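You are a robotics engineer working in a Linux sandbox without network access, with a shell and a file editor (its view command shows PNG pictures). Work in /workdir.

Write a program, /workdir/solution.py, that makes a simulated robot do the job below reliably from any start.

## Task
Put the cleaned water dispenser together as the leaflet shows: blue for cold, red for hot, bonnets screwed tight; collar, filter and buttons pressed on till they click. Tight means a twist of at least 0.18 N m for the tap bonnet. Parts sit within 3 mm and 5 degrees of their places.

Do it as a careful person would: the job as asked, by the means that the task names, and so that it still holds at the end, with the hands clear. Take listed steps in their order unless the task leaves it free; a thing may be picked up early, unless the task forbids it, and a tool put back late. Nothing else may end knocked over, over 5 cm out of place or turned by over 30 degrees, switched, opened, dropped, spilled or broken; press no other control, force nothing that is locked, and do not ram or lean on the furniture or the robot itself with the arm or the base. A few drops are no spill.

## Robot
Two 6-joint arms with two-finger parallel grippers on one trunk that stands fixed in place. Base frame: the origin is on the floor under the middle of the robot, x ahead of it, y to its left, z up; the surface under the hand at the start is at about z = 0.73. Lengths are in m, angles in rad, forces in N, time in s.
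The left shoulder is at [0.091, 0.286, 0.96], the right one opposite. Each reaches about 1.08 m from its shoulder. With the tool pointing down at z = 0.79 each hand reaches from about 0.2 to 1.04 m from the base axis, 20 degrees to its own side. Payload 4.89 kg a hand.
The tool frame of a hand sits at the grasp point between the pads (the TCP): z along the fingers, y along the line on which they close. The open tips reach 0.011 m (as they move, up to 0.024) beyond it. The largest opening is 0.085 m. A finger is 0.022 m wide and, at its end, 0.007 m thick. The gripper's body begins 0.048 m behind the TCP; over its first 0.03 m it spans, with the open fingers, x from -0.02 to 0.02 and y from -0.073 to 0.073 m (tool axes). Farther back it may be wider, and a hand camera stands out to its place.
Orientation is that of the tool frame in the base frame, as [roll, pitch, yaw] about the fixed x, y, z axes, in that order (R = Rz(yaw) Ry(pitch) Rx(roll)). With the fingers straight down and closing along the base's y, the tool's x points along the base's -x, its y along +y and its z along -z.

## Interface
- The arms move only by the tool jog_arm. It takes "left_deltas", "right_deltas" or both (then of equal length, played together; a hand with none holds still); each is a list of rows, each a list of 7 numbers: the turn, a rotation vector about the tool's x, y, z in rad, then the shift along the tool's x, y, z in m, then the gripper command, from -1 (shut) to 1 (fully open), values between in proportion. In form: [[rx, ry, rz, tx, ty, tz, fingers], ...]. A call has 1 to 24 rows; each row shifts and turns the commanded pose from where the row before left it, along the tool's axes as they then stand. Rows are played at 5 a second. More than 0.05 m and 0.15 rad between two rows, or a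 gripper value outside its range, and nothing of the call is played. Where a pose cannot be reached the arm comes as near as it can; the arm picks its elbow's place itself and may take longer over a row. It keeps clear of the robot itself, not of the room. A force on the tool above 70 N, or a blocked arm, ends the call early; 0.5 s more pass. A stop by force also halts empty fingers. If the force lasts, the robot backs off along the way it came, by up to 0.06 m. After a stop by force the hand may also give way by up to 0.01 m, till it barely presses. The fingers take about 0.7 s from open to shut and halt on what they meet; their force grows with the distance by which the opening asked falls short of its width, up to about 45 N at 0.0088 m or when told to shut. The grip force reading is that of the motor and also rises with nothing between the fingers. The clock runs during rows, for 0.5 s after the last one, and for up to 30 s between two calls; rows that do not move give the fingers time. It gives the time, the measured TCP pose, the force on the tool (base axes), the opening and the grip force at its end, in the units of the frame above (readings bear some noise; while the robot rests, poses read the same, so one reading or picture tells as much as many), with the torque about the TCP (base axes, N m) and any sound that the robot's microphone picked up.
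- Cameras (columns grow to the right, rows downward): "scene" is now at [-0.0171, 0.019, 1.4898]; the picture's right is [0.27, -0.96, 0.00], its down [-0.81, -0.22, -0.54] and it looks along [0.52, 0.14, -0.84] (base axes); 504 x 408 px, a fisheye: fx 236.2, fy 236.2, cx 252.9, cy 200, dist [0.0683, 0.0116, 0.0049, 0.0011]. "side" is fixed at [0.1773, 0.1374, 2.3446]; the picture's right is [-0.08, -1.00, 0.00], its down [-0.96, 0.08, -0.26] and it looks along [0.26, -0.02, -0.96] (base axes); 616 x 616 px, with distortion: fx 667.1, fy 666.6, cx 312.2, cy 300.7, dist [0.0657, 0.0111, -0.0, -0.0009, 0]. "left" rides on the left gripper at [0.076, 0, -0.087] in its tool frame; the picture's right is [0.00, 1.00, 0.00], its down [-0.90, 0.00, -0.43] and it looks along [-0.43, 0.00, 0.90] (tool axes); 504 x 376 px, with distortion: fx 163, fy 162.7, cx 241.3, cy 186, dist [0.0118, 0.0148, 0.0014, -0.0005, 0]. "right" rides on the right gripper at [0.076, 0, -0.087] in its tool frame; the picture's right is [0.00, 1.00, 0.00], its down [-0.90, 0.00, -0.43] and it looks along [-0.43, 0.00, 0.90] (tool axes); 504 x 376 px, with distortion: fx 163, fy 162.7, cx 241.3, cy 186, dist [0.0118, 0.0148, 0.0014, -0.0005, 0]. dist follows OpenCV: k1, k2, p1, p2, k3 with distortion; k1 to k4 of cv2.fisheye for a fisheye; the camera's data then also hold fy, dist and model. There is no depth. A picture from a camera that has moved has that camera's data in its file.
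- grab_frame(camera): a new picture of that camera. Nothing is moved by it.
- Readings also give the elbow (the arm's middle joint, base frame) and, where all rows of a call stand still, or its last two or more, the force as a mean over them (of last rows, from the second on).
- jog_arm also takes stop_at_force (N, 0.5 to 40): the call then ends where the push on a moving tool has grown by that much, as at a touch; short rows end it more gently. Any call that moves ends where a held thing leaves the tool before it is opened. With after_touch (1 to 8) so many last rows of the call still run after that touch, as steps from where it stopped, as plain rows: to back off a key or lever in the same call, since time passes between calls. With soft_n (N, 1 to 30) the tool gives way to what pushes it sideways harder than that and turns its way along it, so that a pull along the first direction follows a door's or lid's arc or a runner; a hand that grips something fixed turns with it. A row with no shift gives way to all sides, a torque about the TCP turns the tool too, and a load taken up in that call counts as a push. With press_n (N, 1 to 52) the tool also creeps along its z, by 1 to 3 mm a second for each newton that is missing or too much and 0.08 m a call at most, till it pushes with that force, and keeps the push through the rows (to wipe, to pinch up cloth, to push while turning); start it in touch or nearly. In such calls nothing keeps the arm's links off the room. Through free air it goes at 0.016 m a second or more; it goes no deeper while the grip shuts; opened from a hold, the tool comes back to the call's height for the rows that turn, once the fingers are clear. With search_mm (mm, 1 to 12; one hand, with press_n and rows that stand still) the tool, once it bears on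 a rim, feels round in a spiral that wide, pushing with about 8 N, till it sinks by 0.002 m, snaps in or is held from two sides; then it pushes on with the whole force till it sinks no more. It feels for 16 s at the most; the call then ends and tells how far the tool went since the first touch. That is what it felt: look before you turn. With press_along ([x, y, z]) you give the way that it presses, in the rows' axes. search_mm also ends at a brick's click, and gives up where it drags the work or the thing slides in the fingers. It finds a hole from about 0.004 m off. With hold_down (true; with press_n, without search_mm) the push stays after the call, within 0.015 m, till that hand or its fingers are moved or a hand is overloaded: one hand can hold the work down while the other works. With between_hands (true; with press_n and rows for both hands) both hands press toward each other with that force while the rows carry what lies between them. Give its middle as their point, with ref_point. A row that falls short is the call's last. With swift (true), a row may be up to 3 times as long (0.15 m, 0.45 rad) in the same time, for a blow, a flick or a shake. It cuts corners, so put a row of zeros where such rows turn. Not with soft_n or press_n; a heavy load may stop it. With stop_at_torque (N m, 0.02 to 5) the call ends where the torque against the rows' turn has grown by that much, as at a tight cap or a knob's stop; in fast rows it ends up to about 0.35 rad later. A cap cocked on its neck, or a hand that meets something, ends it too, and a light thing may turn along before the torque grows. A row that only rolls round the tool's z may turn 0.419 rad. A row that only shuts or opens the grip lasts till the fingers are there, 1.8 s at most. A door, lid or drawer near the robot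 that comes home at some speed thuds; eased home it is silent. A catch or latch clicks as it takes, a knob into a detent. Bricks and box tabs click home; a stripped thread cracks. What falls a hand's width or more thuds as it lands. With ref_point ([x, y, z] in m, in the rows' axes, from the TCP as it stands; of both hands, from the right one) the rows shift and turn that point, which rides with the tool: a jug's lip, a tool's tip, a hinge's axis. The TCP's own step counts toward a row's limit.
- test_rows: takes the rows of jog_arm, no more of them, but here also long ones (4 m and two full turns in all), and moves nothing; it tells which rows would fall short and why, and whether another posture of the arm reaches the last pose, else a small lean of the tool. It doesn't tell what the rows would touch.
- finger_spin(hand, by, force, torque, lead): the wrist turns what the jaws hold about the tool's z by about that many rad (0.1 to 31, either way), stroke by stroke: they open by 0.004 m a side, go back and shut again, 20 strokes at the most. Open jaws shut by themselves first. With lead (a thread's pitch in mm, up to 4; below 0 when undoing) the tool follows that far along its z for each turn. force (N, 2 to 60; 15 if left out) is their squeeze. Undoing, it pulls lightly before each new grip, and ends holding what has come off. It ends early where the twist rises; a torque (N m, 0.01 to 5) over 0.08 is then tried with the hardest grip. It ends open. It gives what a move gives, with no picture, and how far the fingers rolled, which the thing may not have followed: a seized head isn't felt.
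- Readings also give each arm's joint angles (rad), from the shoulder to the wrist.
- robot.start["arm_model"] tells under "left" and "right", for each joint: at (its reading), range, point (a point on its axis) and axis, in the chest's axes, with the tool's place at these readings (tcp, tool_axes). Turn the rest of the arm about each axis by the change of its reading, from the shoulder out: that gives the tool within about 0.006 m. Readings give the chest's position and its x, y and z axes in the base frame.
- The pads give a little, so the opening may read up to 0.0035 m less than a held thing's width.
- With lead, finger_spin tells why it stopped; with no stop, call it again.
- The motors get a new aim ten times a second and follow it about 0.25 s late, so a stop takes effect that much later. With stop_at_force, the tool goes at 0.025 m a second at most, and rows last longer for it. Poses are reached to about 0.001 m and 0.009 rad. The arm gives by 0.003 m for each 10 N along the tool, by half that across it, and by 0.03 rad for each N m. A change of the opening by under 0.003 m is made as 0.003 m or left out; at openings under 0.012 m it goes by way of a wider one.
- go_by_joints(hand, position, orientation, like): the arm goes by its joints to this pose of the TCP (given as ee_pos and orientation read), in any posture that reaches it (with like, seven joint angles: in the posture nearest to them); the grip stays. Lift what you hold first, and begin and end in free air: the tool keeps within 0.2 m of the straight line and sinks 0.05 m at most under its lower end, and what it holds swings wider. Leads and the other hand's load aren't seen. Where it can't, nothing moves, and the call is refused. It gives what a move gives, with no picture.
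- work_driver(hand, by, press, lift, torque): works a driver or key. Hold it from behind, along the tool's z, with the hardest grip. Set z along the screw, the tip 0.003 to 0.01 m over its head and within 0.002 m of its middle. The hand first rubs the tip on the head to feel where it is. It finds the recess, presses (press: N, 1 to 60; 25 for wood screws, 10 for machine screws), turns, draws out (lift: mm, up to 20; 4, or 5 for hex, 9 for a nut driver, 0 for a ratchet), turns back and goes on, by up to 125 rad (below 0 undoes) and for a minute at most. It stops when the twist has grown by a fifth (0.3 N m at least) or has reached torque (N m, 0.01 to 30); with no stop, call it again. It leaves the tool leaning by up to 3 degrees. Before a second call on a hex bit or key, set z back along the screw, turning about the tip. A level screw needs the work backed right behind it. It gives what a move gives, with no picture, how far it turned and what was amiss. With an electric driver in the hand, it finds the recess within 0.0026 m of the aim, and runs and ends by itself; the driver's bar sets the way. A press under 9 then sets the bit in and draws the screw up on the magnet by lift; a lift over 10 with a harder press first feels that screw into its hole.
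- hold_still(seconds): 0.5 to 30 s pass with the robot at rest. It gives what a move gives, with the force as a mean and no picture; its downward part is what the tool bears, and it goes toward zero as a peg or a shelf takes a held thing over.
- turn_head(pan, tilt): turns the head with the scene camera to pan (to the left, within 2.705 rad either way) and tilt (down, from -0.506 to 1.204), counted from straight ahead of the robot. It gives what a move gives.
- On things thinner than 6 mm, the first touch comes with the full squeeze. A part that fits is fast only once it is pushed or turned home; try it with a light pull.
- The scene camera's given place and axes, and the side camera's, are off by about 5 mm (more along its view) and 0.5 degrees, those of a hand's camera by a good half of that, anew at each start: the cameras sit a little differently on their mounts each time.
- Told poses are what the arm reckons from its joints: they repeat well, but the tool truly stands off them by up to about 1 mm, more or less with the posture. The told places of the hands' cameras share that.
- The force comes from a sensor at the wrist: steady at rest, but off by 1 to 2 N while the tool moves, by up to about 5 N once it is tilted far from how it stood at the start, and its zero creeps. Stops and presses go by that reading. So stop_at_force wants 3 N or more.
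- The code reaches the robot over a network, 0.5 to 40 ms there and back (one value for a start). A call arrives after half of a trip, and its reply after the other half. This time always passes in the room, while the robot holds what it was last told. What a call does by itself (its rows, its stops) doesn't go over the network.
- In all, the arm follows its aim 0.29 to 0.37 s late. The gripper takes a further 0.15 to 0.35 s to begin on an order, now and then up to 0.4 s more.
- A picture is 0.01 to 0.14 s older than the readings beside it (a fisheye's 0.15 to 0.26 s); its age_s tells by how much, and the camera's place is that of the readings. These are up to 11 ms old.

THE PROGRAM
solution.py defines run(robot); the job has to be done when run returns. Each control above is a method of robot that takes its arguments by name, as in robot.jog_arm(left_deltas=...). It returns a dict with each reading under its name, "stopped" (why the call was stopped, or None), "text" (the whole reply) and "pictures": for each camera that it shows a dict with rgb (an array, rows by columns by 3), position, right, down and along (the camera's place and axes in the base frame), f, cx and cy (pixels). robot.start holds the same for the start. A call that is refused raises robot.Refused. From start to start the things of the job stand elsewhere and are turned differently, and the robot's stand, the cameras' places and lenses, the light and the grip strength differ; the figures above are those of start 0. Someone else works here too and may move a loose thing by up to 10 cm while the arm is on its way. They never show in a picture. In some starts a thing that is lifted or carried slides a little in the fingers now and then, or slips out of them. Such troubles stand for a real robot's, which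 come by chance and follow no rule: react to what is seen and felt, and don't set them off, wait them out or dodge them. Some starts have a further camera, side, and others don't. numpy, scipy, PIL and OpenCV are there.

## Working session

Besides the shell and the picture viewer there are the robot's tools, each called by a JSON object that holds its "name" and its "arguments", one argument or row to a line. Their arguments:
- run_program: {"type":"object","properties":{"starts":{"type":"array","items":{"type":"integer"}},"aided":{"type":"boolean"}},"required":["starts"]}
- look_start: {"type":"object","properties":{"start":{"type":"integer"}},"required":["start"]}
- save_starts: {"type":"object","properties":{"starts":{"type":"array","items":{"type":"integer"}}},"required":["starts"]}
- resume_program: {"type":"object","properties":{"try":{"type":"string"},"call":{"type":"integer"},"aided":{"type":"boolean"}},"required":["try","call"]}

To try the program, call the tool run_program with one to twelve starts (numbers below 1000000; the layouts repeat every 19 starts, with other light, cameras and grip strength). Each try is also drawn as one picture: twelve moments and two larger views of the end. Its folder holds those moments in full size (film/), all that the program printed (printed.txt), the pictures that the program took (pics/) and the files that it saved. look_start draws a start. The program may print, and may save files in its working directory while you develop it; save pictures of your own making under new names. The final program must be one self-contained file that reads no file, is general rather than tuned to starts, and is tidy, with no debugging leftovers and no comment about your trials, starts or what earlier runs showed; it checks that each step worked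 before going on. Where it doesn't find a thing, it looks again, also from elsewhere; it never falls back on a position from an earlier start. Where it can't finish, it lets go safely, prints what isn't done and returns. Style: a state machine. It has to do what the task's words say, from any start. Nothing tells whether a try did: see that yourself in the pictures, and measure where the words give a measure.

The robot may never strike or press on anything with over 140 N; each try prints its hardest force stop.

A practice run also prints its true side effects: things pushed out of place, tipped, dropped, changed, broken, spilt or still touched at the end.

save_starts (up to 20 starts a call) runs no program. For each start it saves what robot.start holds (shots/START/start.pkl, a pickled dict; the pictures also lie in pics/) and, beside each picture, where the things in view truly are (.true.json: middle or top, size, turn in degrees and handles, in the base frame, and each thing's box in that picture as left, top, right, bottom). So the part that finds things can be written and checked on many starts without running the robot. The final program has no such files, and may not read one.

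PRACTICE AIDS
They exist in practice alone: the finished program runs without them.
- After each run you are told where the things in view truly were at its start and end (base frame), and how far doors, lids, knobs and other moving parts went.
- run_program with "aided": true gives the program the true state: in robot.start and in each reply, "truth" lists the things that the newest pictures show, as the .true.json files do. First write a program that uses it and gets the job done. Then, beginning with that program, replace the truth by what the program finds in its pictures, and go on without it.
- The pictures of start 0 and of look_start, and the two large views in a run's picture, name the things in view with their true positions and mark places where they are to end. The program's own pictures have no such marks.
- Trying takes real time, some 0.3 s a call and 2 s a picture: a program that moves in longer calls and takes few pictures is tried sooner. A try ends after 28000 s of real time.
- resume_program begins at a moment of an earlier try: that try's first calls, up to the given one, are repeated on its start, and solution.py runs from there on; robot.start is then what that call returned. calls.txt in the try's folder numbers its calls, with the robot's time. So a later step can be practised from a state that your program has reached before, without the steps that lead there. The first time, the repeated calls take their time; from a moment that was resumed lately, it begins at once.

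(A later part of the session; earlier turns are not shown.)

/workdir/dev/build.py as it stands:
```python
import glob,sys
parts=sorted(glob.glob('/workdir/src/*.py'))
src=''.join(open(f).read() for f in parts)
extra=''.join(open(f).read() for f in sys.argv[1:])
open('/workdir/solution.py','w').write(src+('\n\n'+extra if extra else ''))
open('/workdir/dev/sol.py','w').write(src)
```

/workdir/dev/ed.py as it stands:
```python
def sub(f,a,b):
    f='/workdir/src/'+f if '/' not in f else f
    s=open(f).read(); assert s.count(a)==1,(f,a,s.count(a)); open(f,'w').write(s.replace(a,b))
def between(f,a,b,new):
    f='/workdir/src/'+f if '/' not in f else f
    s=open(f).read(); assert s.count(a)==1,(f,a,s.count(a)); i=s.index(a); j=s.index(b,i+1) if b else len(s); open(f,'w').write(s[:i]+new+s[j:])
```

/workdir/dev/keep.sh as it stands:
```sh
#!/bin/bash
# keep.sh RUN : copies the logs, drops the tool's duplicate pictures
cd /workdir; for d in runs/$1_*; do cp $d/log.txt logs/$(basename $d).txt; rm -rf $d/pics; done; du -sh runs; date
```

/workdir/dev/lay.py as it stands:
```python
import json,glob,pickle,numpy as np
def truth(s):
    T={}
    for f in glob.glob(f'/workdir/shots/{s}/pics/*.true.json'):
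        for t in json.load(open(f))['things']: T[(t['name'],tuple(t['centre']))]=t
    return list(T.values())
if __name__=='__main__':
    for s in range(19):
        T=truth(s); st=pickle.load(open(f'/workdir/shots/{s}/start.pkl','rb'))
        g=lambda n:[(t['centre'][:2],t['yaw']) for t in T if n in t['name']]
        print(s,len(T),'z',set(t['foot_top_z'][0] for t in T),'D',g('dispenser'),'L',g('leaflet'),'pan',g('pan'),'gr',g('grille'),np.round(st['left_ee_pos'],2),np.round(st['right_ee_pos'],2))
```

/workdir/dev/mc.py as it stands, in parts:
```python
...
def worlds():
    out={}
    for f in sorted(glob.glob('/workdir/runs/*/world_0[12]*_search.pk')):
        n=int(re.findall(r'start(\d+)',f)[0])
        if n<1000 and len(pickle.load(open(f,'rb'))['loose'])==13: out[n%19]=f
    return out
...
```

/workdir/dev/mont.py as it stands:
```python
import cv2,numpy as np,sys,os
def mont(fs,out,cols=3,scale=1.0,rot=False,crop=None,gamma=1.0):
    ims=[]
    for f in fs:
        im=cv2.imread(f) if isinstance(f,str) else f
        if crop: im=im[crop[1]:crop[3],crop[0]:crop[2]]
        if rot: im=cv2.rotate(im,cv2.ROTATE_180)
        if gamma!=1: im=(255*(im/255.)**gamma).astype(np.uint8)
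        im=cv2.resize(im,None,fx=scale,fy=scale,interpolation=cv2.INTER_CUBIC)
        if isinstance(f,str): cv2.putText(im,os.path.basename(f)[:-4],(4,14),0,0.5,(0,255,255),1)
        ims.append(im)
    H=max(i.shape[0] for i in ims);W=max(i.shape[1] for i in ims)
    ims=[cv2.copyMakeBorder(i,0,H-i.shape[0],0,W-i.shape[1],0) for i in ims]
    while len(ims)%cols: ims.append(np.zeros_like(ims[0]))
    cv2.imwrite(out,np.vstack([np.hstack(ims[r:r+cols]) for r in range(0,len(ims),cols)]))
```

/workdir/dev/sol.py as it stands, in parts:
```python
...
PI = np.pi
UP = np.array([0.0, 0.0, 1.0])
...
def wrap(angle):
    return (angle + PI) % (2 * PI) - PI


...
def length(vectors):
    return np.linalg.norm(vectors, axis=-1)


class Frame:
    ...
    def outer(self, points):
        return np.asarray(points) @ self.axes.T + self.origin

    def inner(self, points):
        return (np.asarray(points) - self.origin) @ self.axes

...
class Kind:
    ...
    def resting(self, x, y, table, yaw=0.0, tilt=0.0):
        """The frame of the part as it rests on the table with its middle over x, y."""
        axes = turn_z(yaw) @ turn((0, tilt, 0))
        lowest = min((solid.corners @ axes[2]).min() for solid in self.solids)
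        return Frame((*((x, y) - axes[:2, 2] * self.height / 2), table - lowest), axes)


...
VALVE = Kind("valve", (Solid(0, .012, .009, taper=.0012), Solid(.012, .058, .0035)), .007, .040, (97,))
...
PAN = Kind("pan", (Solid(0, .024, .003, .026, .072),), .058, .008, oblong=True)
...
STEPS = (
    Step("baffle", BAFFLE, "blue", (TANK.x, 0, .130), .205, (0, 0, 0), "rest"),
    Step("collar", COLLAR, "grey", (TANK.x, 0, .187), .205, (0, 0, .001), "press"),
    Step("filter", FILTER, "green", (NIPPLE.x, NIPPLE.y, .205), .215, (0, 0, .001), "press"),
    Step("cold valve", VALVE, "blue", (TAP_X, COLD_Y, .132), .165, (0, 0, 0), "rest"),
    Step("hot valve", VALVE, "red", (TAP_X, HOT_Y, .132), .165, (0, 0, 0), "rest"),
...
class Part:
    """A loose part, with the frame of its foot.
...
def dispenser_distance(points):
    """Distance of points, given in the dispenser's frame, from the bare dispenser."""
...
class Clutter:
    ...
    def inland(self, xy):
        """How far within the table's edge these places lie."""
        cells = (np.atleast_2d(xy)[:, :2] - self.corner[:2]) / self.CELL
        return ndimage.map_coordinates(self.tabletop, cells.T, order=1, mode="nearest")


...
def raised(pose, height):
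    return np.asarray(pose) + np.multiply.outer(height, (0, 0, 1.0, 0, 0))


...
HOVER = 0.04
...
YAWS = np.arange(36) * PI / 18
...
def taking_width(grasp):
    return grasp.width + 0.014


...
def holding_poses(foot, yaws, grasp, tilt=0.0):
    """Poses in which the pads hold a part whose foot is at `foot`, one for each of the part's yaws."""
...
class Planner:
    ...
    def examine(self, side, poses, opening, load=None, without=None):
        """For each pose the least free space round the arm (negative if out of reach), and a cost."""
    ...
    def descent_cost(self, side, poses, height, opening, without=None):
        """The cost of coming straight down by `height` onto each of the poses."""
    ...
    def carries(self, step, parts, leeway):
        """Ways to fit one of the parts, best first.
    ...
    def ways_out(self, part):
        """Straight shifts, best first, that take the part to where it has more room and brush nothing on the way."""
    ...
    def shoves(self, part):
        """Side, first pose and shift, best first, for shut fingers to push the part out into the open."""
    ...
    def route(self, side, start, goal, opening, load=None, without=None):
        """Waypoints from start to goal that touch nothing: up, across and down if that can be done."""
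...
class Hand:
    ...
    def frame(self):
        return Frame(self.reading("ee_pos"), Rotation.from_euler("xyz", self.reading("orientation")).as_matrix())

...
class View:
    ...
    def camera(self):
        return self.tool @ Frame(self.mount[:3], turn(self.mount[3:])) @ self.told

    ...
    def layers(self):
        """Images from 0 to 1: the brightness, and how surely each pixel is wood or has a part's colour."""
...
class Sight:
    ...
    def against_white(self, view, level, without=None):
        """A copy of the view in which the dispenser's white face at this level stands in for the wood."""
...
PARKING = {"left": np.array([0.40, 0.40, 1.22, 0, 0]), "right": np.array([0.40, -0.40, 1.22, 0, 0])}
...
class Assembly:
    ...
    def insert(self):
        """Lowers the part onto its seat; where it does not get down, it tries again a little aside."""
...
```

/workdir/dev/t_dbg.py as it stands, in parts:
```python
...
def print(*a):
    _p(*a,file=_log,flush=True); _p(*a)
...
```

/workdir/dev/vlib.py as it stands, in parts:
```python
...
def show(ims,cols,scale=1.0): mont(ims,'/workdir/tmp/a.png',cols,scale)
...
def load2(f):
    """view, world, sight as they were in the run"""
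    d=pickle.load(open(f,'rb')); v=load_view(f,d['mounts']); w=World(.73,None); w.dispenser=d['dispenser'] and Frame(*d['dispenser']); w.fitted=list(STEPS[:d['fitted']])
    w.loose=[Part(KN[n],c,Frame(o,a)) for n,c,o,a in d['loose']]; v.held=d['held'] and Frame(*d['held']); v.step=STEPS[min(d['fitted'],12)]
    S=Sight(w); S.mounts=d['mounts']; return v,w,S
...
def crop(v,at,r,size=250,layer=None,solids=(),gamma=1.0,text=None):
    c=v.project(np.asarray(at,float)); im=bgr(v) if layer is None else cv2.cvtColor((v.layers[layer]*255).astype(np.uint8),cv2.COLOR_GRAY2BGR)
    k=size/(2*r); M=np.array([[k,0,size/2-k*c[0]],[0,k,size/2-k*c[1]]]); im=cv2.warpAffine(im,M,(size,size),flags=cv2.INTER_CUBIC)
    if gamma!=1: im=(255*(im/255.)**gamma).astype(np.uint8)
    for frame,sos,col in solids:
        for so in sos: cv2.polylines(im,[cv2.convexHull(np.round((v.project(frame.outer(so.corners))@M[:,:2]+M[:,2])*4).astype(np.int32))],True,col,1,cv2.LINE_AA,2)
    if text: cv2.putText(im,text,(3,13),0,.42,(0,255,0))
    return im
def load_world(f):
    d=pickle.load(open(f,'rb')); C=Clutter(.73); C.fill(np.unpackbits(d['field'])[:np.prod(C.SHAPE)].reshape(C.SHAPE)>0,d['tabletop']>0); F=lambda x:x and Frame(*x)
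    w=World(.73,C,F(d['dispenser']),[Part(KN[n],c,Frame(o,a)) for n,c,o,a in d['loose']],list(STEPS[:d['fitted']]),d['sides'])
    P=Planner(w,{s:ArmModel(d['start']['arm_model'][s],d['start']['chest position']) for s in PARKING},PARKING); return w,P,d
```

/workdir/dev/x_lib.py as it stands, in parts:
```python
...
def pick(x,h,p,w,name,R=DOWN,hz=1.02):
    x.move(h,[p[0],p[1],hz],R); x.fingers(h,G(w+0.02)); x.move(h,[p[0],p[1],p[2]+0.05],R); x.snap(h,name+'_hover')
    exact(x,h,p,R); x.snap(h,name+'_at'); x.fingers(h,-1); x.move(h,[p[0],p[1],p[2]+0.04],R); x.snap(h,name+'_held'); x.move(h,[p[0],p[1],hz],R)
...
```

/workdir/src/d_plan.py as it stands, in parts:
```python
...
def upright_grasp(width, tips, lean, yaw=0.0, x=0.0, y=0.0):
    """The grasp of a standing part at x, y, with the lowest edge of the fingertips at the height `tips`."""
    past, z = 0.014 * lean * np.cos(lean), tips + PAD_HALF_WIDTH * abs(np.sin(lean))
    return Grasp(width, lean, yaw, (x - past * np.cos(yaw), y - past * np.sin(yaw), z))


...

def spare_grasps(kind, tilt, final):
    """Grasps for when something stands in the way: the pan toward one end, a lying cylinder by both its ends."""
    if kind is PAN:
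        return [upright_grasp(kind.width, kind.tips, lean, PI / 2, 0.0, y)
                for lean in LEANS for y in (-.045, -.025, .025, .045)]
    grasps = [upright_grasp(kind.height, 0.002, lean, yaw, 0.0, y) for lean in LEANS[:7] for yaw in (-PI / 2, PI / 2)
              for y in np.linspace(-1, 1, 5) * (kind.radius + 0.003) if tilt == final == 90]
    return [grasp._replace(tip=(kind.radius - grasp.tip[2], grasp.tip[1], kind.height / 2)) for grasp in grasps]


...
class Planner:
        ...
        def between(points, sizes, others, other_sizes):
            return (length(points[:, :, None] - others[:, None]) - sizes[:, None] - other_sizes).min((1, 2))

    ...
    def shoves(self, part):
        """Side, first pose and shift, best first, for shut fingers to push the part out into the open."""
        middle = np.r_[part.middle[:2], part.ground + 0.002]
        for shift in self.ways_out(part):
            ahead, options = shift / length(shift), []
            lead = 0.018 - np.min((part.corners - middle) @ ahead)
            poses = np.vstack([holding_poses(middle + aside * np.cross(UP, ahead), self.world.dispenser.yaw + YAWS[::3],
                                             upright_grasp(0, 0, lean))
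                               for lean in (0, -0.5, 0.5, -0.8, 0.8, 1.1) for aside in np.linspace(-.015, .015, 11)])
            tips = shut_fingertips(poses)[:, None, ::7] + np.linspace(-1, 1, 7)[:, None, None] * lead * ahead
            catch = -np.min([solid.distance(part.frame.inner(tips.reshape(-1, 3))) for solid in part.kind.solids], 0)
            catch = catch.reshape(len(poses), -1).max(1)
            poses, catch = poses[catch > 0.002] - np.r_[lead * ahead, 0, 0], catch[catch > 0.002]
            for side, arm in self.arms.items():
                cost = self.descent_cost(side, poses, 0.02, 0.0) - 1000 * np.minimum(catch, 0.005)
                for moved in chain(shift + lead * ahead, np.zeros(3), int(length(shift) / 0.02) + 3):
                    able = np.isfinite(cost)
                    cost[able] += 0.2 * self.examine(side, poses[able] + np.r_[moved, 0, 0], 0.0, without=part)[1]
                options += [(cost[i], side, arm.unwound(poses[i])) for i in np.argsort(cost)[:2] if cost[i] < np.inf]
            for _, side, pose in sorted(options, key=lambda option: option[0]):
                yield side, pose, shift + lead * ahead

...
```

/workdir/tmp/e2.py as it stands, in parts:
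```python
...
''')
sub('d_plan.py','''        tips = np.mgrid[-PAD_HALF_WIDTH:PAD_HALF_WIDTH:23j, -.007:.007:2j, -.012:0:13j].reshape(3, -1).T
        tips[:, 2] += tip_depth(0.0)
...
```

```bash
cd /workdir; sh dev/keep.sh 046; for f in logs/046*; do echo == $f; grep -E "INJ|lies|on face|shove|^[a-z ]*: |SPOT" $f | grep -v "drip pan\|grille" | cut -c1-170 | awk '!s[$0]++' | head -40; done
```

```text
731M	runs
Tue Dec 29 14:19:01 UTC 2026
== logs/046_start152.txt
INJ drop cold valve top [ 60.9 -73.5 233.5]
    lies [ 136.  -148.7   29. ] 0
cold valve: dropped on purpose
cold valve t 398 cpu 38 right cost 0.2 lean 0 0 SPOT valve [48.  24.8] tilt 0 -> [ 60. -15.] tilt 0 w 7
cold valve t 443 cpu 41 right cost 3.3 lean 47 -50 SPOT valve [47.3 22.9] tilt 97 -> [ 45. -10.] tilt 0 w 7
INJ drop hot valve top [-62.1  69.1 221.3]
    lies [-64.8  66.8 234. ] 0
hot valve: dropped on purpose
   on face 0.205 []
   on face 0.004 []
hot valve: the part is not in sight
hot valve t 860 cpu 69 right cost 2.5 lean 0 0 SPOT valve [60.7 -7.9] tilt 97 -> [ 57.5 -13.6] tilt 97 w 18
hot valve t 897 cpu 71 right cost 2.8 lean 47 -50 SPOT valve [ 60.  -15.1] tilt 97 -> [45. -5.] tilt 0 w 7
INJ drop cold spring ledge [170.4 -22.9  34.4]
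    lies [170.5 -41.8  11. ] 90
cold spring: dropped on purpose
   on face 0.004 [(array([171.1, -41.9,  11. ]), np.float64(0.31), 90)]
hot spring t 1274 cpu 94 left cost 4.1 lean 50 -40 SPOT spring [44.5 14.1] tilt 90 -> [70. 35.] tilt 0 w 14
cold button: it slipped out of the fingers
   on face 0.004 [(array([143.1, -49.2,  12. ]), np.float64(0.39), 0)]
cold button: no way to take the part
   in shove call 622 pic 212 at t 2002 D [222.8 -66.2 177.3] w 0.085 ['heard: thud']
   on face 0.004 [(array([143.2, -49.5,  12. ]), np.float64(0.4), 0)]
   in shove call 667 pic 236 at t 2195 D [222.1 -65.4 176.4] w 0.085 ['heard: thud']
   on face 0.004 [(array([143.1, -49.6,  12. ]), np.float64(0.4), 0)]
   in shove call 713 pic 260 at t 2390 D [222.6 -66.  176.8] w 0.085 ['heard: thud']
   on face 0.004 [(array([142.9, -49.6,  12. ]), np.float64(0.38), 0)]
   in shove call 758 pic 284 at t 2580 D [222.6 -65.6 175.9] w 0.085 ['heard: thud']
   on face 0.004 [(array([142.7, -49.5,  12. ]), np.float64(0.41), 0)]
   in shove call 804 pic 308 at t 2771 D [222.1 -65.9 176. ] w 0.085 ['heard: thud']
   on face 0.004 [(array([143.1, -49.4,  12. ]), np.float64(0.4), 0)]
   in shove call 850 pic 332 at t 2969 D [222.5 -66.2 177.6] w 0.085 ['heard: thud']
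   on face 0.004 [(array([143. , -49.4,  12. ]), np.float64(0.39), 0)]
   in shove call 895 pic 356 at t 3159 D [223.2 -66.4 176.6] w 0.085 ['heard: thud']
   on face 0.004 [(array([143.1, -49.5,  12. ]), np.float64(0.4), 0)]
== logs/046_start154.txt
collar: the part is no longer where it was
INJ drop hot spring ledge [170.8 -36.1  38.1]
    lies [174.6 -55.3  11. ] 90
hot spring: dropped on purpose
   on face 0.205 []
   on face 0.004 []
hot spring: the part is not in sight
   on face 0.004 [(array([168.1, -55. ,  11. ]), np.float64(0.2), 90)]
   shove right [90.  45.8] [143.1 -64.5  30.8] [85.1  0.   0. ]
   in shove call 310 pic 130 at t 1090 D [224.2 -66.8  51.8] w 0.0 ['heard: snap']
   on face 0.004 [(array([173.4, -54.9,  11. ]), np.float64(0.21), 90)]
   shove right [-90.  -45.8] [140.  -66.5  30.8] [77.9 45.   0. ]
   in shove call 414 pic 178 at t 1509 D [143.2 -68.9  52.5] w 0.0 ['heard: snap']
   on face 0.004 [(array([173.4, -55.7,  11. ]), np.float64(0.22), 90)]
   shove right [-89.9 -45.8] [140.1 -67.2  30.8] [77.8 44.9  0. ]
   in shove call 473 pic 202 at t 1745 D [214.4 -28.7  51.3] w 0.0 ['heard: snap']
   on face 0.004 [(array([173.7, -54.5,  11. ]), np.float64(0.21), 90)]
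   shove right [90.1 45.8] [149.1 -67.1  30.8] [74.6  0.   0. ]
   in shove call 715 pic 322 at t 2743 D [156.  -69.6  33.7] w 0.0 ['heard: snap']
== logs/046_start155.txt
INJ drop hot spring top [-72.   56.2 233.6]
    lies [-69.   55.5 217. ] 0
hot spring: dropped on purpose
   on face 0.205 [(array([-70.5,  50.6, 217. ]), np.float64(0.36), 0)]
cold bonnet t 813 cpu 41 left cost 0.6 lean 0 0 SPOT bonnet [80.6 11.7] tilt 0 -> [55. 10.] tilt 0 w 36
INJ drop cold bonnet top [-66.2 -77.6 231.7]
    lies [-64.7 -83.8 215. ] 0
cold bonnet: dropped on purpose
   on face 0.205 [(array([-66.5, -85.3, 215. ]), np.float64(0.68), 0)]
INJ drop hot bonnet top [-64.2 -71.5 222.8]
    lies [-63.5 -71.4 215. ] 0
hot bonnet: dropped on purpose
   on face 0.205 [(array([-63.1, -71.3, 215. ]), np.float64(0.67), 0)]
INJ drop cold button top [ 50.4 -58.4 227. ]
    lies [ 52.  -52.2 213. ] 0
cold button: dropped on purpose
   on face 0.205 [(array([ 52.1, -52.5, 213. ]), np.float64(0.63), 0)]
== logs/046_start160.txt
INJ drop hot valve ledge [176.1 -21.1  21.5]
    lies [167.3 -60.   17. ] 81
hot valve: dropped on purpose
   on face 0.205 []
   on face 0.004 []
hot valve: the part is not in sight
== logs/046_start162.txt
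INJ drop filter top [ 79.4  74.4 229. ]
    lies [-56.7 145.3  12. ] 90
filter: dropped on purpose
filter t 361 cpu 34 right cost 3.1 lean -15 -15 SPOT filter [ 62.1 -19.8] tilt 90 -> [ 68.7 -25. ] tilt 90 w 24
filter t 393 cpu 35 right cost 3.8 lean 40 -50 SPOT filter [ 70.1 -25. ] tilt 90 -> [ 75. -30.] tilt 0 w 24
INJ drop cold valve ledge [165.2  12.1  26.5]
    lies [191.5   3.5  30. ] 12
cold valve: dropped on purpose
INJ drop hot spring top [ 50.6 -74.9 233.9]
    lies [ 66.7 -64.4 212. ] 90
hot spring: dropped on purpose
   on face 0.205 [(array([ 67.7, -65.5, 212. ]), np.float64(0.38), 90)]
hot spring t 986 cpu 68 right cost 2.9 lean 45 -45 SPOT spring [49.8  1.3] tilt 90 -> [60. 20.] tilt 0 w 14
INJ drop cold bonnet top [ 64.2 -76.3 222.7]
    lies [ 66.1 -77.2 215. ] 0
cold bonnet: dropped on purpose
   on face 0.205 [(array([ 66.8, -77.5, 215. ]), np.float64(0.87), 0)]
INJ drop cold button top [-50.7  70.1 229.2]
    lies [-51.1  77.8 213. ] 0
cold button: dropped on purpose
   on face 0.205 [(array([-52.3,  78.3, 213. ]), np.float64(0.57), 0)]
INJ drop hot button top [-56.2  78.3 226.9]
    lies [-56.8  85.2 213. ] 0
hot button: dropped on purpose
   on face 0.205 [(array([-56.8,  86.5, 213. ]), np.float64(0.7), 0)]
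hot button t 2214 cpu 122 right cost 3.4 lean -30 60 SPOT button [ 61.9 -13.9] tilt 90 -> [ 60. -30.] tilt 0 w 24
hot button t 2253 cpu 128 right cost 1.9 lean 0 0 SPOT button [ 59.8 -30.4] tilt 90 -> [ 64.6 -24.3] tilt 90 w 24
hot button t 2289 cpu 129 right cost 3.0 lean 45 -45 SPOT button [ 65.1 -25. ] tilt 90 -> [ 70. -25.] tilt 0 w 24
hot button t 2337 cpu 142 right cost 4.4 lean 45 -45 SPOT button [ 70.2 -25.1] tilt 180 -> [ 74.6 -20.7] tilt 90 w 24
hot button t 2369 cpu 144 right cost 3.0 lean 45 -45 SPOT button [ 74.9 -20. ] tilt 90 -> [ 70. -25.] tilt 0 w 24
== logs/046_start168.txt
INJ drop cold valve top [ 50.9  55.5 229.5]
    lies [ 52.2  51.5 234. ] 0
cold valve: dropped on purpose
   on face 0.205 []
   on face 0.004 [(array([138.9,  40.2,  11. ]), np.float64(0.56), 97)]
cold valve t 594 cpu 48 right cost 0.6 lean 0 0 SPOT spring [34.6  4.5] tilt 0 -> [ 65. -20.] tilt 0 w 14
cold valve t 632 cpu 54 right cost 1.2 lean 0 0 SPOT button [43.2 -8.8] tilt 0 -> [ 75. -15.] tilt 0 w 24
cold valve: no way to take the part
   in shove call 201 pic 77 at t 664 D [-184.2  195.9   66.7] w 0.0385 ['heard: thud']
   on face 0.004 [(array([138. ,  43.6,  11. ]), np.float64(0.57), 97)]
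   in shove call 246 pic 101 at t 851 D [223.7 -66.1 118. ] w 0.0853 ['heard: thud']
   on face 0.004 [(array([138.1,  43.5,  11. ]), np.float64(0.54), 97)]
   in shove call 292 pic 125 at t 1049 D [222.9 -65.6 116.6] w 0.0853 ['heard: thud']
   on face 0.004 [(array([138.2,  43.5,  11. ]), np.float64(0.55), 97)]
   in shove call 337 pic 149 at t 1242 D [223.1 -65.2 116.3] w 0.0853 ['heard: thud']
   on face 0.004 [(array([137.8,  44.1,  11. ]), np.float64(0.58), 97)]
   in shove call 383 pic 173 at t 1438 D [222.4 -66.7 117. ] w 0.0853 ['heard: thud']
   on face 0.004 [(array([138.1,  43.9,  11. ]), np.float64(0.57), 97)]
   in shove call 429 pic 197 at t 1638 D [223.1 -66.  116.9] w 0.0853 ['heard: thud']
   on face 0.004 [(array([138.3,  43.6,  11. ]), np.float64(0.59), 97)]
   in shove call 475 pic 221 at t 1832 D [222.6 -66.  116.9] w 0.0853 ['heard: thud']
   on face 0.004 [(array([138.7,  43. ,  11. ]), np.float64(0.56), 97)]
```

```bash
cd /workdir; cat dev/mc2.py; sed -n 1,75p src/c_arm.py; ls runs/*/world_018_search.pk | wc -l
```

```text
from mc import *
seed=int(sys.argv[1]); R=pickle.load(open(f'/workdir/tmp/mc{seed}.pk','rb')); ok=n=0
for (i,lay,w,P,s,part,gap),r in zip(cases(len(R),seed),R):
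    if r[2]: continue
    t=time.time(); got=None
    for trim in (0,.01,.02):
        w.clutter.trim=trim
        got=next(P.shoves(part),None)
        if got: break
    txt=f"{i} lay {lay} {s.label} tilt {round(np.degrees(part.frame.tilt))} gap {round(gap*1e3)} at {(w.dispenser.inner(part.middle)[:2]*1e3).round()} {time.time()-t:.0f}s"
    n+=1
    if got:
        side,pose,shift=got; sh=P.ways_out(part); a=shift/length(shift); S=[x for x in sh if x@a/length(x)>.99][0]
        way=P.route(side,PARKING[side],raised(pose,.02),0.0)
        part.frame.origin+=S; after=regular(w,P,s,part); ok+=after is not None and bool(way)
        print(txt,'trim',trim,side,'shift',(S@w.dispenser.axes*1e3).round()[:2],'yaw/lean',np.degrees([wrap(pose[3]-w.dispenser.yaw),pose[4]]).round(),'route',bool(way),'then',after,flush=True)
    else: print(txt,'NO SHOVE; ways',[(x@w.dispenser.axes*1e3).round()[:2] for x in P.ways_out(part)],flush=True)
print(ok,'of',n)


# ------------------------------------------------------------------------------------------------
# Model of the arms
# ------------------------------------------------------------------------------------------------
# A pose is [x, y, z, yaw, lean]: the jaws always close along a level line, and the tool leans about
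# that line. With yaw 0 the camera is on the robot's side; a positive lean turns the camera upward.

FULL_OPENING = 0.085
PAD_HALF_WIDTH = 0.011
CAMERA = (0.076, 0.0, -0.087)


def tool_axes(poses):
    poses = np.asarray(poses)
    cy, sy, cl, sl = np.cos(poses[..., 3]), np.sin(poses[..., 3]), np.cos(poses[..., 4]), np.sin(poses[..., 4])
    return np.stack([np.stack([-cl * cy, -cl * sy, sl], -1), np.stack([-sy, cy, 0 * cy], -1),
                     np.stack([-sl * cy, -sl * sy, -cl], -1)], -1)


def tool_frame(pose):
    return Frame(pose[:3], tool_axes(pose))


def raised(pose, height):
    return np.asarray(pose) + np.multiply.outer(height, (0, 0, 1.0, 0, 0))


def leaned(pose, angle, pivot):
    """The pose, leaning further by this angle about a point."""
    further = pose + (0, 0, 0, 0, angle * np.sign(pose[4]))
    further[:3] = pivot - tool_axes(further) @ tool_frame(pose).inner(pivot)
    return further


def following(pose, moved):
    """The pose, shifted and turned on the table along with a thing that has been `moved`."""
    return np.r_[moved.outer(pose[:3]), pose[3] + moved.yaw, pose[4]]


def tip_depth(opening):
    """How far the fingertips reach beyond the TCP."""
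    return np.sqrt(.0575 ** 2 - (opening / 2 - .0057) ** 2) - .033


def chain(a, b, count):
    return np.linspace(np.asarray(a, float), np.asarray(b, float), count)


@functools.lru_cache(maxsize=64)
def hand_spheres(opening):
    """Rows of x, y, z, radius, slack in the tool frame. The pads' slack lets them come closer to things."""
    pad, tip = opening / 2, tip_depth(opening)
    joint = np.array([pad + .0075, tip - .0445])
    knuckle = joint + (.018, -.0065)
    swing = 0.57 - np.arcsin((pad - .0057) / .0575)
    crank = np.array([.0306 + .0318 * np.cos(swing), -.0835 + .0318 * np.sin(swing)])
    links = ((chain((pad + .0005, tip), (pad + .007, tip), 2), (-.011, .011), 0.0, .003),
             (chain((pad + .004, tip - .004), (pad + .004, tip - .036), 5), (-.007, 0, .007), .004, .003),
             (chain((pad + .007, tip - .018), knuckle, 5), (-.007, .007), .0055, .001),
             (chain(knuckle, crank, 7)[1:], (-.0075, .0075), .006, 0.0),
             (chain(crank, (.0306, -.0835), 3)[1:], (-.008, .008), .008, 0.0),
             (chain(joint, (.0132, -.0775), 5)[:-1], (-.0135, .0135), .006, 0.0))
    fingers = [(x, side * y, z, radius, slack) for line, across, radius, slack in links
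               for y, z in line for x in across for side in (-1, 1)]
    body = [(0, y, -.068, .021) for y in (-.022, 0, .022)] + [(0, y, -.10, .033) for y in (-.012, .012)]
    body += [(0, 0, -.125, .042), (0, 0, -.16, .046), (0, 0, -.20, .048), (0, 0, -.235, .05), (0, 0, -.265, .05),
             (.082, -.006, -.10, .024), (.082, .006, -.10, .024), (.055, 0, -.115, .017),
             (-.043, -.005, -.098, .02), (-.043, .005, -.098, .02), (-.043, 0, -.112, .022)]
    return np.array(fingers + [(*sphere, 0.0) for sphere in body])


def part_spheres(kind, frame):
    """Spheres round a part whose foot has this frame."""
    spheres = []
45
```

```bash
cd /workdir; python dev/build.py; cat > tmp/s.py <<'E'
import sys; sys.path.insert(0,'/workdir/dev')
from vlib import *
ims=[]
for d,at,k in (('046_start154',(.1746,-.0553,.011),'spring'),('046_start160',(.167,-.06,.017),'valve'),('046_start152',(.143,-.049,.012),'button'),('046_start168',(.052,.0515,.234),'valve')):
    fs=sorted(glob.glob(f'/workdir/runs/{d}/*_search_dispenser_{k}.pkl'))[:8]
    for f in (fs[4:] if at[2]<.1 else fs[:4]):
        v,w,S=load2(f); p=w.dispenser.outer(at); u=S.against_white(v,.734 if at[2]<.1 else .935)
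        a=crop(v,p,45,160,text=os.path.basename(f)[:3]+' %.2f'%length(v.camera.origin-p)); u.layers['x']=u.layers[{'spring':'grey','valve':'red' if '160' in d else 'blue','button':'blue'}[k]]*.7*u.layers['beside']+.2*u.layers['beside']
        ims+=[a,crop(u,p,45,160,layer='x')]
show(ims,8)
E
python tmp/s.py
```

```text
(no output)
```

View /workdir/tmp/a.png

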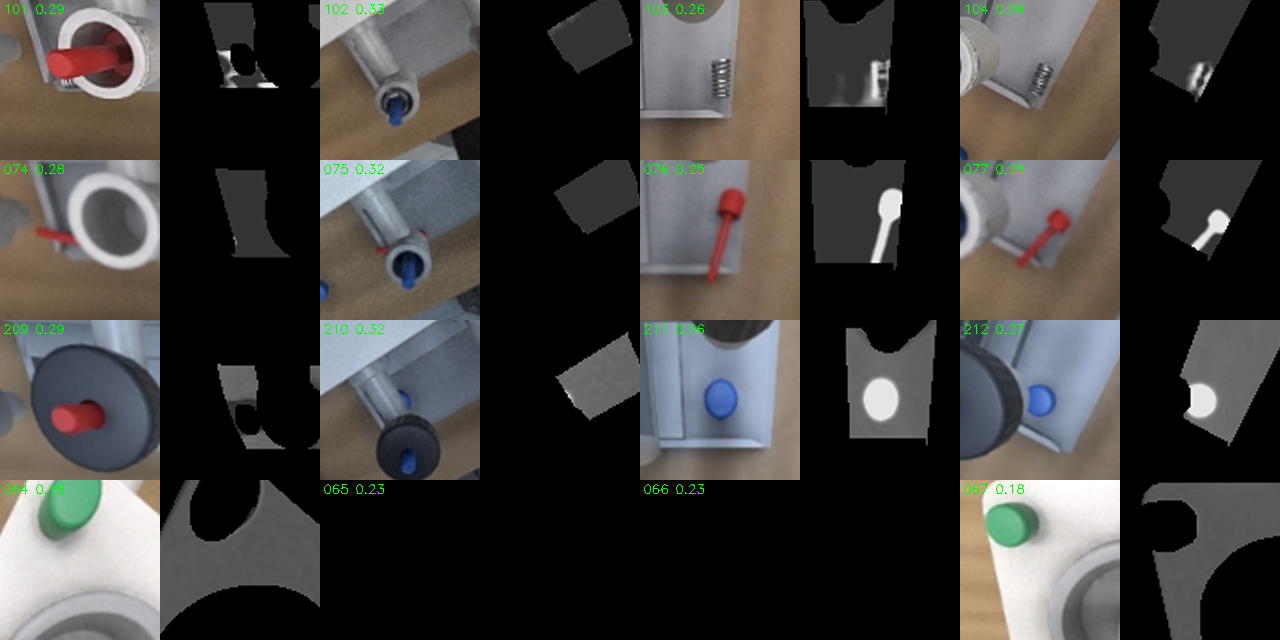

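```bash
cd /workdir; cat dev/mc.py | cut -c1-250
```

```text
import sys; sys.path.insert(0,'/workdir/dev')
from vlib import *
import re,collections
def worlds():
    out={}
    for f in sorted(glob.glob('/workdir/runs/*/world_0[12]*_search.pk')):
        n=int(re.findall(r'start(\d+)',f)[0])
        if n<1000 and len(pickle.load(open(f,'rb'))['loose'])==13: out[n%19]=f
    return out
def cases(count,seed=0,far=.10,steps=range(2,11)):
    rng=np.random.default_rng(seed); W=worlds(); keys=sorted(W)
    for i in range(count):
        lay=keys[i%len(keys)]; w,P,d=load_world(W[lay]); k=int(rng.choice(list(steps)))
        for s in STEPS[:k+1]: w.loose.remove(next(p for p in w.loose if p.kind is s.kind and p.colour==s.colour))
        w.fitted=list(STEPS[:k]); s=STEPS[k]
        touching=rng.random()<.3
        while True:
            xy=w.dispenser.outer((rng.uniform(-.25,.3),rng.uniform(-.25,.25),0))[:2]
            tilt=np.radians(rng.choice([0,*s.kind.tilts,*s.kind.tilts,*s.kind.tilts]))
            fr=s.kind.resting(*xy,.73,rng.uniform(-PI,PI),tilt); pts=fr.outer(np.vstack([so.corners for so in s.kind.solids]))
            gap=dispenser_distance(w.dispenser.inner(pts)).min()
            if 0<gap<(.003 if touching else far) and w.from_things(pts,horizon=.01).min()>0 and w.clutter.distance(pts).min()>0 and w.clutter.inland(xy)[0]>.02: break
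        part=Part(s.kind,s.colour,fr,foot_known=True); w.loose.append(part)
        yield i,lay,w,P,s,part,gap
def regular(w,P,s,part):
    for trim in (0,.01,.02):
        w.clutter.trim=trim
        for plan,p in itertools.islice(P.carries(s,[part],3.5),1): return trim
    return None
if __name__=='__main__':
    res=[]
    for i,lay,w,P,s,part,gap in cases(int(sys.argv[1]),int(sys.argv[2])):
        t=time.time(); r=regular(w,P,s,part); res.append((i,gap,r is not None))
        if r is None: print(i,'lay',lay,s.label,'tilt',round(np.degrees(part.frame.tilt)),'gap',round(gap*1e3),'at',(w.dispenser.inner(part.middle)[:2]*1e3).round(),'yaw',round(np.degrees(wrap(part.frame.yaw-w.dispenser.yaw))),f'{time.time()-t:.0f}s'
    pickle.dump(res,open(f'/workdir/tmp/mc{sys.argv[2]}.pk','wb')); R=np.array(res)
    for a,b in ((0,.003),(.003,.02),(.02,.04),(.04,.07),(.07,.1)):
        m=(R[:,1]>=a)&(R[:,1]<b); print(a,b,m.sum(),R[m,2].mean().round(2))
```

```bash
cd /workdir; cat > dev/mc3.py <<'E'
from mc import *
def ledge_cases(count,seed):
    rng=np.random.default_rng(seed); W=worlds(); keys=sorted(W)
    for i in range(count):
        lay=keys[(i*2+seed)%len(keys)]; w,P,d=load_world(W[lay]); k=int(rng.choice(range(3,11)))
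        for s in STEPS[:k+1]: w.loose.remove(next(p for p in w.loose if p.kind is s.kind and p.colour==s.colour))
        w.fitted=list(STEPS[:k]); s=STEPS[k]
        while True:
            xy=w.dispenser.outer((rng.uniform(.11,.183),rng.uniform(-.08,.08),0))[:2]
            tilt=np.radians(rng.choice([0,*s.kind.tilts,*s.kind.tilts]) if s.kind is not VALVE else 97)
            fr=s.kind.resting(*xy,.734,rng.uniform(-PI,PI),tilt); pts=fr.outer(np.vstack([so.corners for so in s.kind.solids]))
            if dispenser_distance(w.dispenser.inner(pts)).min()>-1e-6: break
        part=Part(s.kind,s.colour,fr,foot_known=True); w.loose.append(part)
        yield i,lay,w,P,s,part
if __name__=='__main__':
  ok=collections.Counter()
  for i,lay,w,P,s,part in ledge_cases(int(sys.argv[1]),int(sys.argv[2])):
    t=time.time(); txt=f"{i} lay {lay} {s.label} tilt {round(np.degrees(part.frame.tilt))} yaw {round(np.degrees(wrap(part.frame.yaw-w.dispenser.yaw)))} at {(w.dispenser.inner(part.middle)[:2]*1e3).round()}"; res='none'
    w.clutter.trim=.01
    for plan,p in itertools.islice(P.carries(s,[part],3.5),4):
        if P.route(plan.side,PARKING[plan.side],raised(plan.pick,HOVER),taking_width(plan.grasp)): res='take'; txt+=f' yaw/lean {np.degrees([wrap(plan.pick[3]-w.dispenser.yaw),plan.pick[4]]).round()}'; break
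        res='no route'
    if res!='take':
        for side,pose,shift in itertools.islice(P.shoves(part),3):
            if P.route(side,PARKING[side],raised(pose,.02),0.0): res='shove'; txt+=f' yaw/lean {np.degrees([wrap(pose[3]-w.dispenser.yaw),pose[4]]).round()} shift {(shift@w.dispenser.axes*1e3).round()[:2]}'; break
            res='shove no route'
    ok[res]+=1; print(res,txt,f'{time.time()-t:.0f}s',flush=True)
  print(ok)
E
cd dev; (timeout 500 python mc3.py 16 0 > ../tmp/l0.txt 2>&1 &  timeout 500 python mc3.py 16 1 > ../tmp/l1.txt 2>&1; wait); cat ../tmp/l0.txt ../tmp/l1.txt
```

```text
take 0 lay 0 cold button tilt 90 yaw -97 at [169.  66.] yaw/lean [173. -30.] 12s
take 1 lay 2 cold bonnet tilt 90 yaw -97 at [173. -75.] yaw/lean [173. -10.] 5s
none 2 lay 4 cold button tilt 0 yaw -72 at [173.   7.] 2s
take 3 lay 6 hot spring tilt 90 yaw -1 at [157.  18.] yaw/lean [179. -35.] 3s
take 4 lay 8 hot spring tilt 90 yaw -112 at [182.  30.] yaw/lean [68. 45.] 7s
take 5 lay 10 hot bonnet tilt 90 yaw 116 at [178. -23.] yaw/lean [116. -45.] 19s
take 6 lay 12 cold bonnet tilt 90 yaw -39 at [153. -26.] yaw/lean [-39.  55.] 2s
none 7 lay 14 hot spring tilt 0 yaw -60 at [127.  20.] 2s
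take 8 lay 16 cold valve tilt 97 yaw -45 at [167. -42.] yaw/lean [135. -37.] 2s
take 9 lay 18 cold valve tilt 97 yaw 19 at [168. -43.] yaw/lean [-161.  -37.] 2s
no route 10 lay 1 cold valve tilt 97 yaw -118 at [152. -32.] 47s
none 11 lay 3 hot button tilt 0 yaw -142 at [179. -22.] 1s
none 12 lay 5 cold bonnet tilt 90 yaw 164 at [178. -10.] 2s
take 13 lay 7 hot valve tilt 97 yaw -87 at [179.  -6.] yaw/lean [93. 60.] 31s
take 14 lay 9 hot spring tilt 0 yaw 149 at [146.   5.] yaw/lean [179. -45.] 2s
take 15 lay 11 cold button tilt 90 yaw 41 at [164.  34.] yaw/lean [-139.  -35.] 1s
Counter({'take': 11, 'none': 4, 'no route': 1})
take 0 lay 1 hot spring tilt 90 yaw -18 at [179. -57.] yaw/lean [-108.   20.] 6s
take 1 lay 3 hot valve tilt 97 yaw 91 at [150. -76.] yaw/lean [ 91. -15.] 5s
take 2 lay 5 cold spring tilt 90 yaw -71 at [149. -27.] yaw/lean [109. -45.] 2s
none 3 lay 7 cold button tilt 90 yaw 73 at [143. -59.] 3s
none 4 lay 9 hot spring tilt 0 yaw 175 at [129.  40.] 3s
take 5 lay 11 cold spring tilt 0 yaw -165 at [182.  74.] yaw/lean [115.  20.] 2s
none 6 lay 13 hot bonnet tilt 90 yaw 122 at [172.  15.] 2s
take 7 lay 15 cold spring tilt 90 yaw 53 at [147.   2.] yaw/lean [53. 60.] 3s
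take 8 lay 17 cold button tilt 90 yaw 69 at [170.  29.] yaw/lean [-111.  -35.] 2s
take 9 lay 0 cold button tilt 90 yaw -52 at [169. -49.] yaw/lean [128. -30.] 5s
take 10 lay 2 cold valve tilt 97 yaw 170 at [173.  60.] yaw/lean [170. -15.] 4s
none 11 lay 4 cold bonnet tilt 90 yaw 50 at [171. -35.] 1s
none 12 lay 6 hot valve tilt 97 yaw 54 at [169.  74.] 1s
take 13 lay 8 cold valve tilt 97 yaw -148 at [175. -12.] yaw/lean [-148.  -15.] 4s
take 14 lay 10 hot spring tilt 90 yaw 88 at [175.  26.] yaw/lean [88. 55.] 2s
take 15 lay 12 hot bonnet tilt 0 yaw 114 at [170. -54.] yaw/lean [104. -30.] 1s
Counter({'take': 11, 'none': 5})
```

```bash
cd /workdir; cat > tmp/e.py <<'E'
import sys; sys.path.insert(0,'dev')
from ed import *
between('d_plan.py','def spare_grasps(','    if kind is PAN:','''def spare_grasps(kind, tilt, final):
    """Grasps for when something is in the way: the pan near one end, a cylinder from the side or by both its ends."""
    if tilt == 0 and not kind.oblong:
        return [upright_grasp(kind.width, kind.tips, lean) for lean in np.radians([-35, 50, 55, 60, 65, 70])]
''')
sub('d_plan.py','''for lean in (0, -0.5, 0.5, -0.8, 0.8, 1.1) for aside in np.linspace(-.015, .015, 11)])''','''for lean in (0, -0.5, 0.5, -0.7, 0.8, 1, 1.2) for aside in np.arange(-5, 6) * 0.003])''')
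sub('d_plan.py','''lead = 0.018 - np.min''','''lead = 0.014 - np.min''')
E
python tmp/e.py; python dev/build.py; cd dev; (timeout 500 python mc3.py 16 0 > ../tmp/l0.txt 2>&1 &  timeout 500 python mc3.py 16 1 > ../tmp/l1.txt 2>&1; wait); cat ../tmp/l0.txt ../tmp/l1.txt | grep -v "^take.* tilt 9"
```

```text
take 2 lay 4 cold button tilt 0 yaw -72 at [173.   7.] yaw/lean [88. 65.] 3s
none 7 lay 14 hot spring tilt 0 yaw -60 at [127.  20.] 2s
no route 10 lay 1 cold valve tilt 97 yaw -118 at [152. -32.] 47s
none 11 lay 3 hot button tilt 0 yaw -142 at [179. -22.] 1s
none 12 lay 5 cold bonnet tilt 90 yaw 164 at [178. -10.] 2s
take 14 lay 9 hot spring tilt 0 yaw 149 at [146.   5.] yaw/lean [179. -45.] 2s
Counter({'take': 12, 'none': 3, 'no route': 1})
none 3 lay 7 cold button tilt 90 yaw 73 at [143. -59.] 2s
none 4 lay 9 hot spring tilt 0 yaw 175 at [129.  40.] 2s
take 5 lay 11 cold spring tilt 0 yaw -165 at [182.  74.] yaw/lean [115.  20.] 1s
none 6 lay 13 hot bonnet tilt 90 yaw 122 at [172.  15.] 2s
none 11 lay 4 cold bonnet tilt 90 yaw 50 at [171. -35.] 1s
none 12 lay 6 hot valve tilt 97 yaw 54 at [169.  74.] 1s
take 15 lay 12 hot bonnet tilt 0 yaw 114 at [170. -54.] yaw/lean [104. -30.] 1s
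Counter({'take': 11, 'none': 5})
```

```bash
cd /workdir/dev; cat > ../tmp/s.py <<'E'
import sys; sys.path.insert(0,'/workdir/dev')
from mc3 import *
for seed,ids in((1,(3,4,6,11,12)),(0,(7,11,12))):
  for i,lay,w,P,s,part in ledge_cases(13,seed):
    if i not in ids: continue
    w.clutter.trim=.01
    ways=P.ways_out(part); print(i,lay,s.label,(w.dispenser.inner(part.middle)[:2]*1e3).round(),'inland',w.clutter.inland(part.middle),[(x@w.dispenser.axes*1e3).round()[:2] for x in ways])
    middle = np.r_[part.middle[:2], part.ground + 0.002]
    for shift in ways[:2]:
        ahead=shift/length(shift); lead = 0.014 - np.min((part.corners - middle) @ ahead)
        poses = np.vstack([holding_poses(middle + aside * np.cross(UP, ahead), w.dispenser.yaw + YAWS[::3], upright_grasp(0, 0, lean)) for lean in (0, -0.5, 0.5, -0.7, 0.8, 1, 1.2) for aside in np.arange(-5, 6) * 0.003])
        for side in P.arms:
            a=P.examine(side,poses,0.0,without=part)[0]; b=P.examine(side,poses-np.r_[lead*ahead,0,0],0.0)[0]; c=P.descent_cost(side,poses-np.r_[lead*ahead,0,0],.02,0.0)
            print('    ',side,'at part',(a>.003).sum(),'behind',(b>.003).sum(),round(b.max()*1e3,1),'descent',np.isfinite(c).sum())
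E
python ../tmp/s.py
```

```text
3 7 cold button [143. -59.] inland [0.13] [array([80., -0.]), array([78., 45.]), array([ 85., 147.])]
     left at part 0 behind 0 -5.1 descent 0
     right at part 15 behind 0 -3.6 descent 0
     left at part 1 behind 0 -0.7 descent 0
     right at part 14 behind 0 -0.7 descent 0
4 9 hot spring [129.  40.] inland [0.14] [array([95., 55.]), array([ 95., -55.]), array([90.,  0.]), array([  85., -147.])]
     left at part 1 behind 0 -8.2 descent 0
     right at part 4 behind 0 -6.4 descent 0
     left at part 9 behind 0 -3.6 descent 0
     right at part 0 behind 0 -3.6 descent 0
6 13 hot bonnet [172.  15.] inland [0.1] [array([55., 95.]), array([ 52., -30.]), array([52., 30.]), array([50.,  0.]), array([ 55., -95.])]
     left at part 4 behind 0 -9.3 descent 0
     right at part 0 behind 0 -2.0 descent 0
     left at part 8 behind 0 2.0 descent 0
     right at part 0 behind 0 -20.5 descent 0
11 4 cold bonnet [171. -35.] inland [0.1] [array([ 55., -95.]), array([52., 30.]), array([ 52., -30.]), array([50.,  0.]), array([55., 95.])]
     left at part 0 behind 0 -7.4 descent 0
     right at part 0 behind 0 -32.4 descent 0
     left at part 0 behind 0 -19.7 descent 0
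     right at part 0 behind 0 -17.5 descent 0
12 6 hot valve [169.  74.] inland [0.1] [array([60., -0.])]
     left at part 6 behind 0 1.6 descent 0
     right at part 5 behind 0 1.9 descent 0
7 14 hot spring [127.  20.] inland [0.15] [array([113., -65.]), array([113.,  65.])]
     left at part 2 behind 0 -3.3 descent 0
     right at part 3 behind 0 -4.9 descent 0
     left at part 0 behind 0 -4.9 descent 0
     right at part 0 behind 0 -4.9 descent 0
11 3 hot button [179. -22.] inland [0.09] [array([ 50., -87.]), array([50., -0.]), array([50., 87.]), array([ 43., -25.]), array([43., 25.])]
     left at part 2 behind 0 0.5 descent 0
     right at part 6 behind 0 -4.7 descent 0
     left at part 0 behind 0 -3.8 descent 0
     right at part 6 behind 1 3.3 descent 1
12 5 cold bonnet [178. -10.] inland [0.09] [array([ 50., -87.]), array([52., 30.]), array([ 52., -30.]), array([50.,  0.]), array([50., 87.])]
     left at part 4 behind 5 5.0 descent 5
     right at part 12 behind 0 -1.4 descent 0
     left at part 0 behind 0 -12.7 descent 0
     right at part 16 behind 5 5.0 descent 5
```

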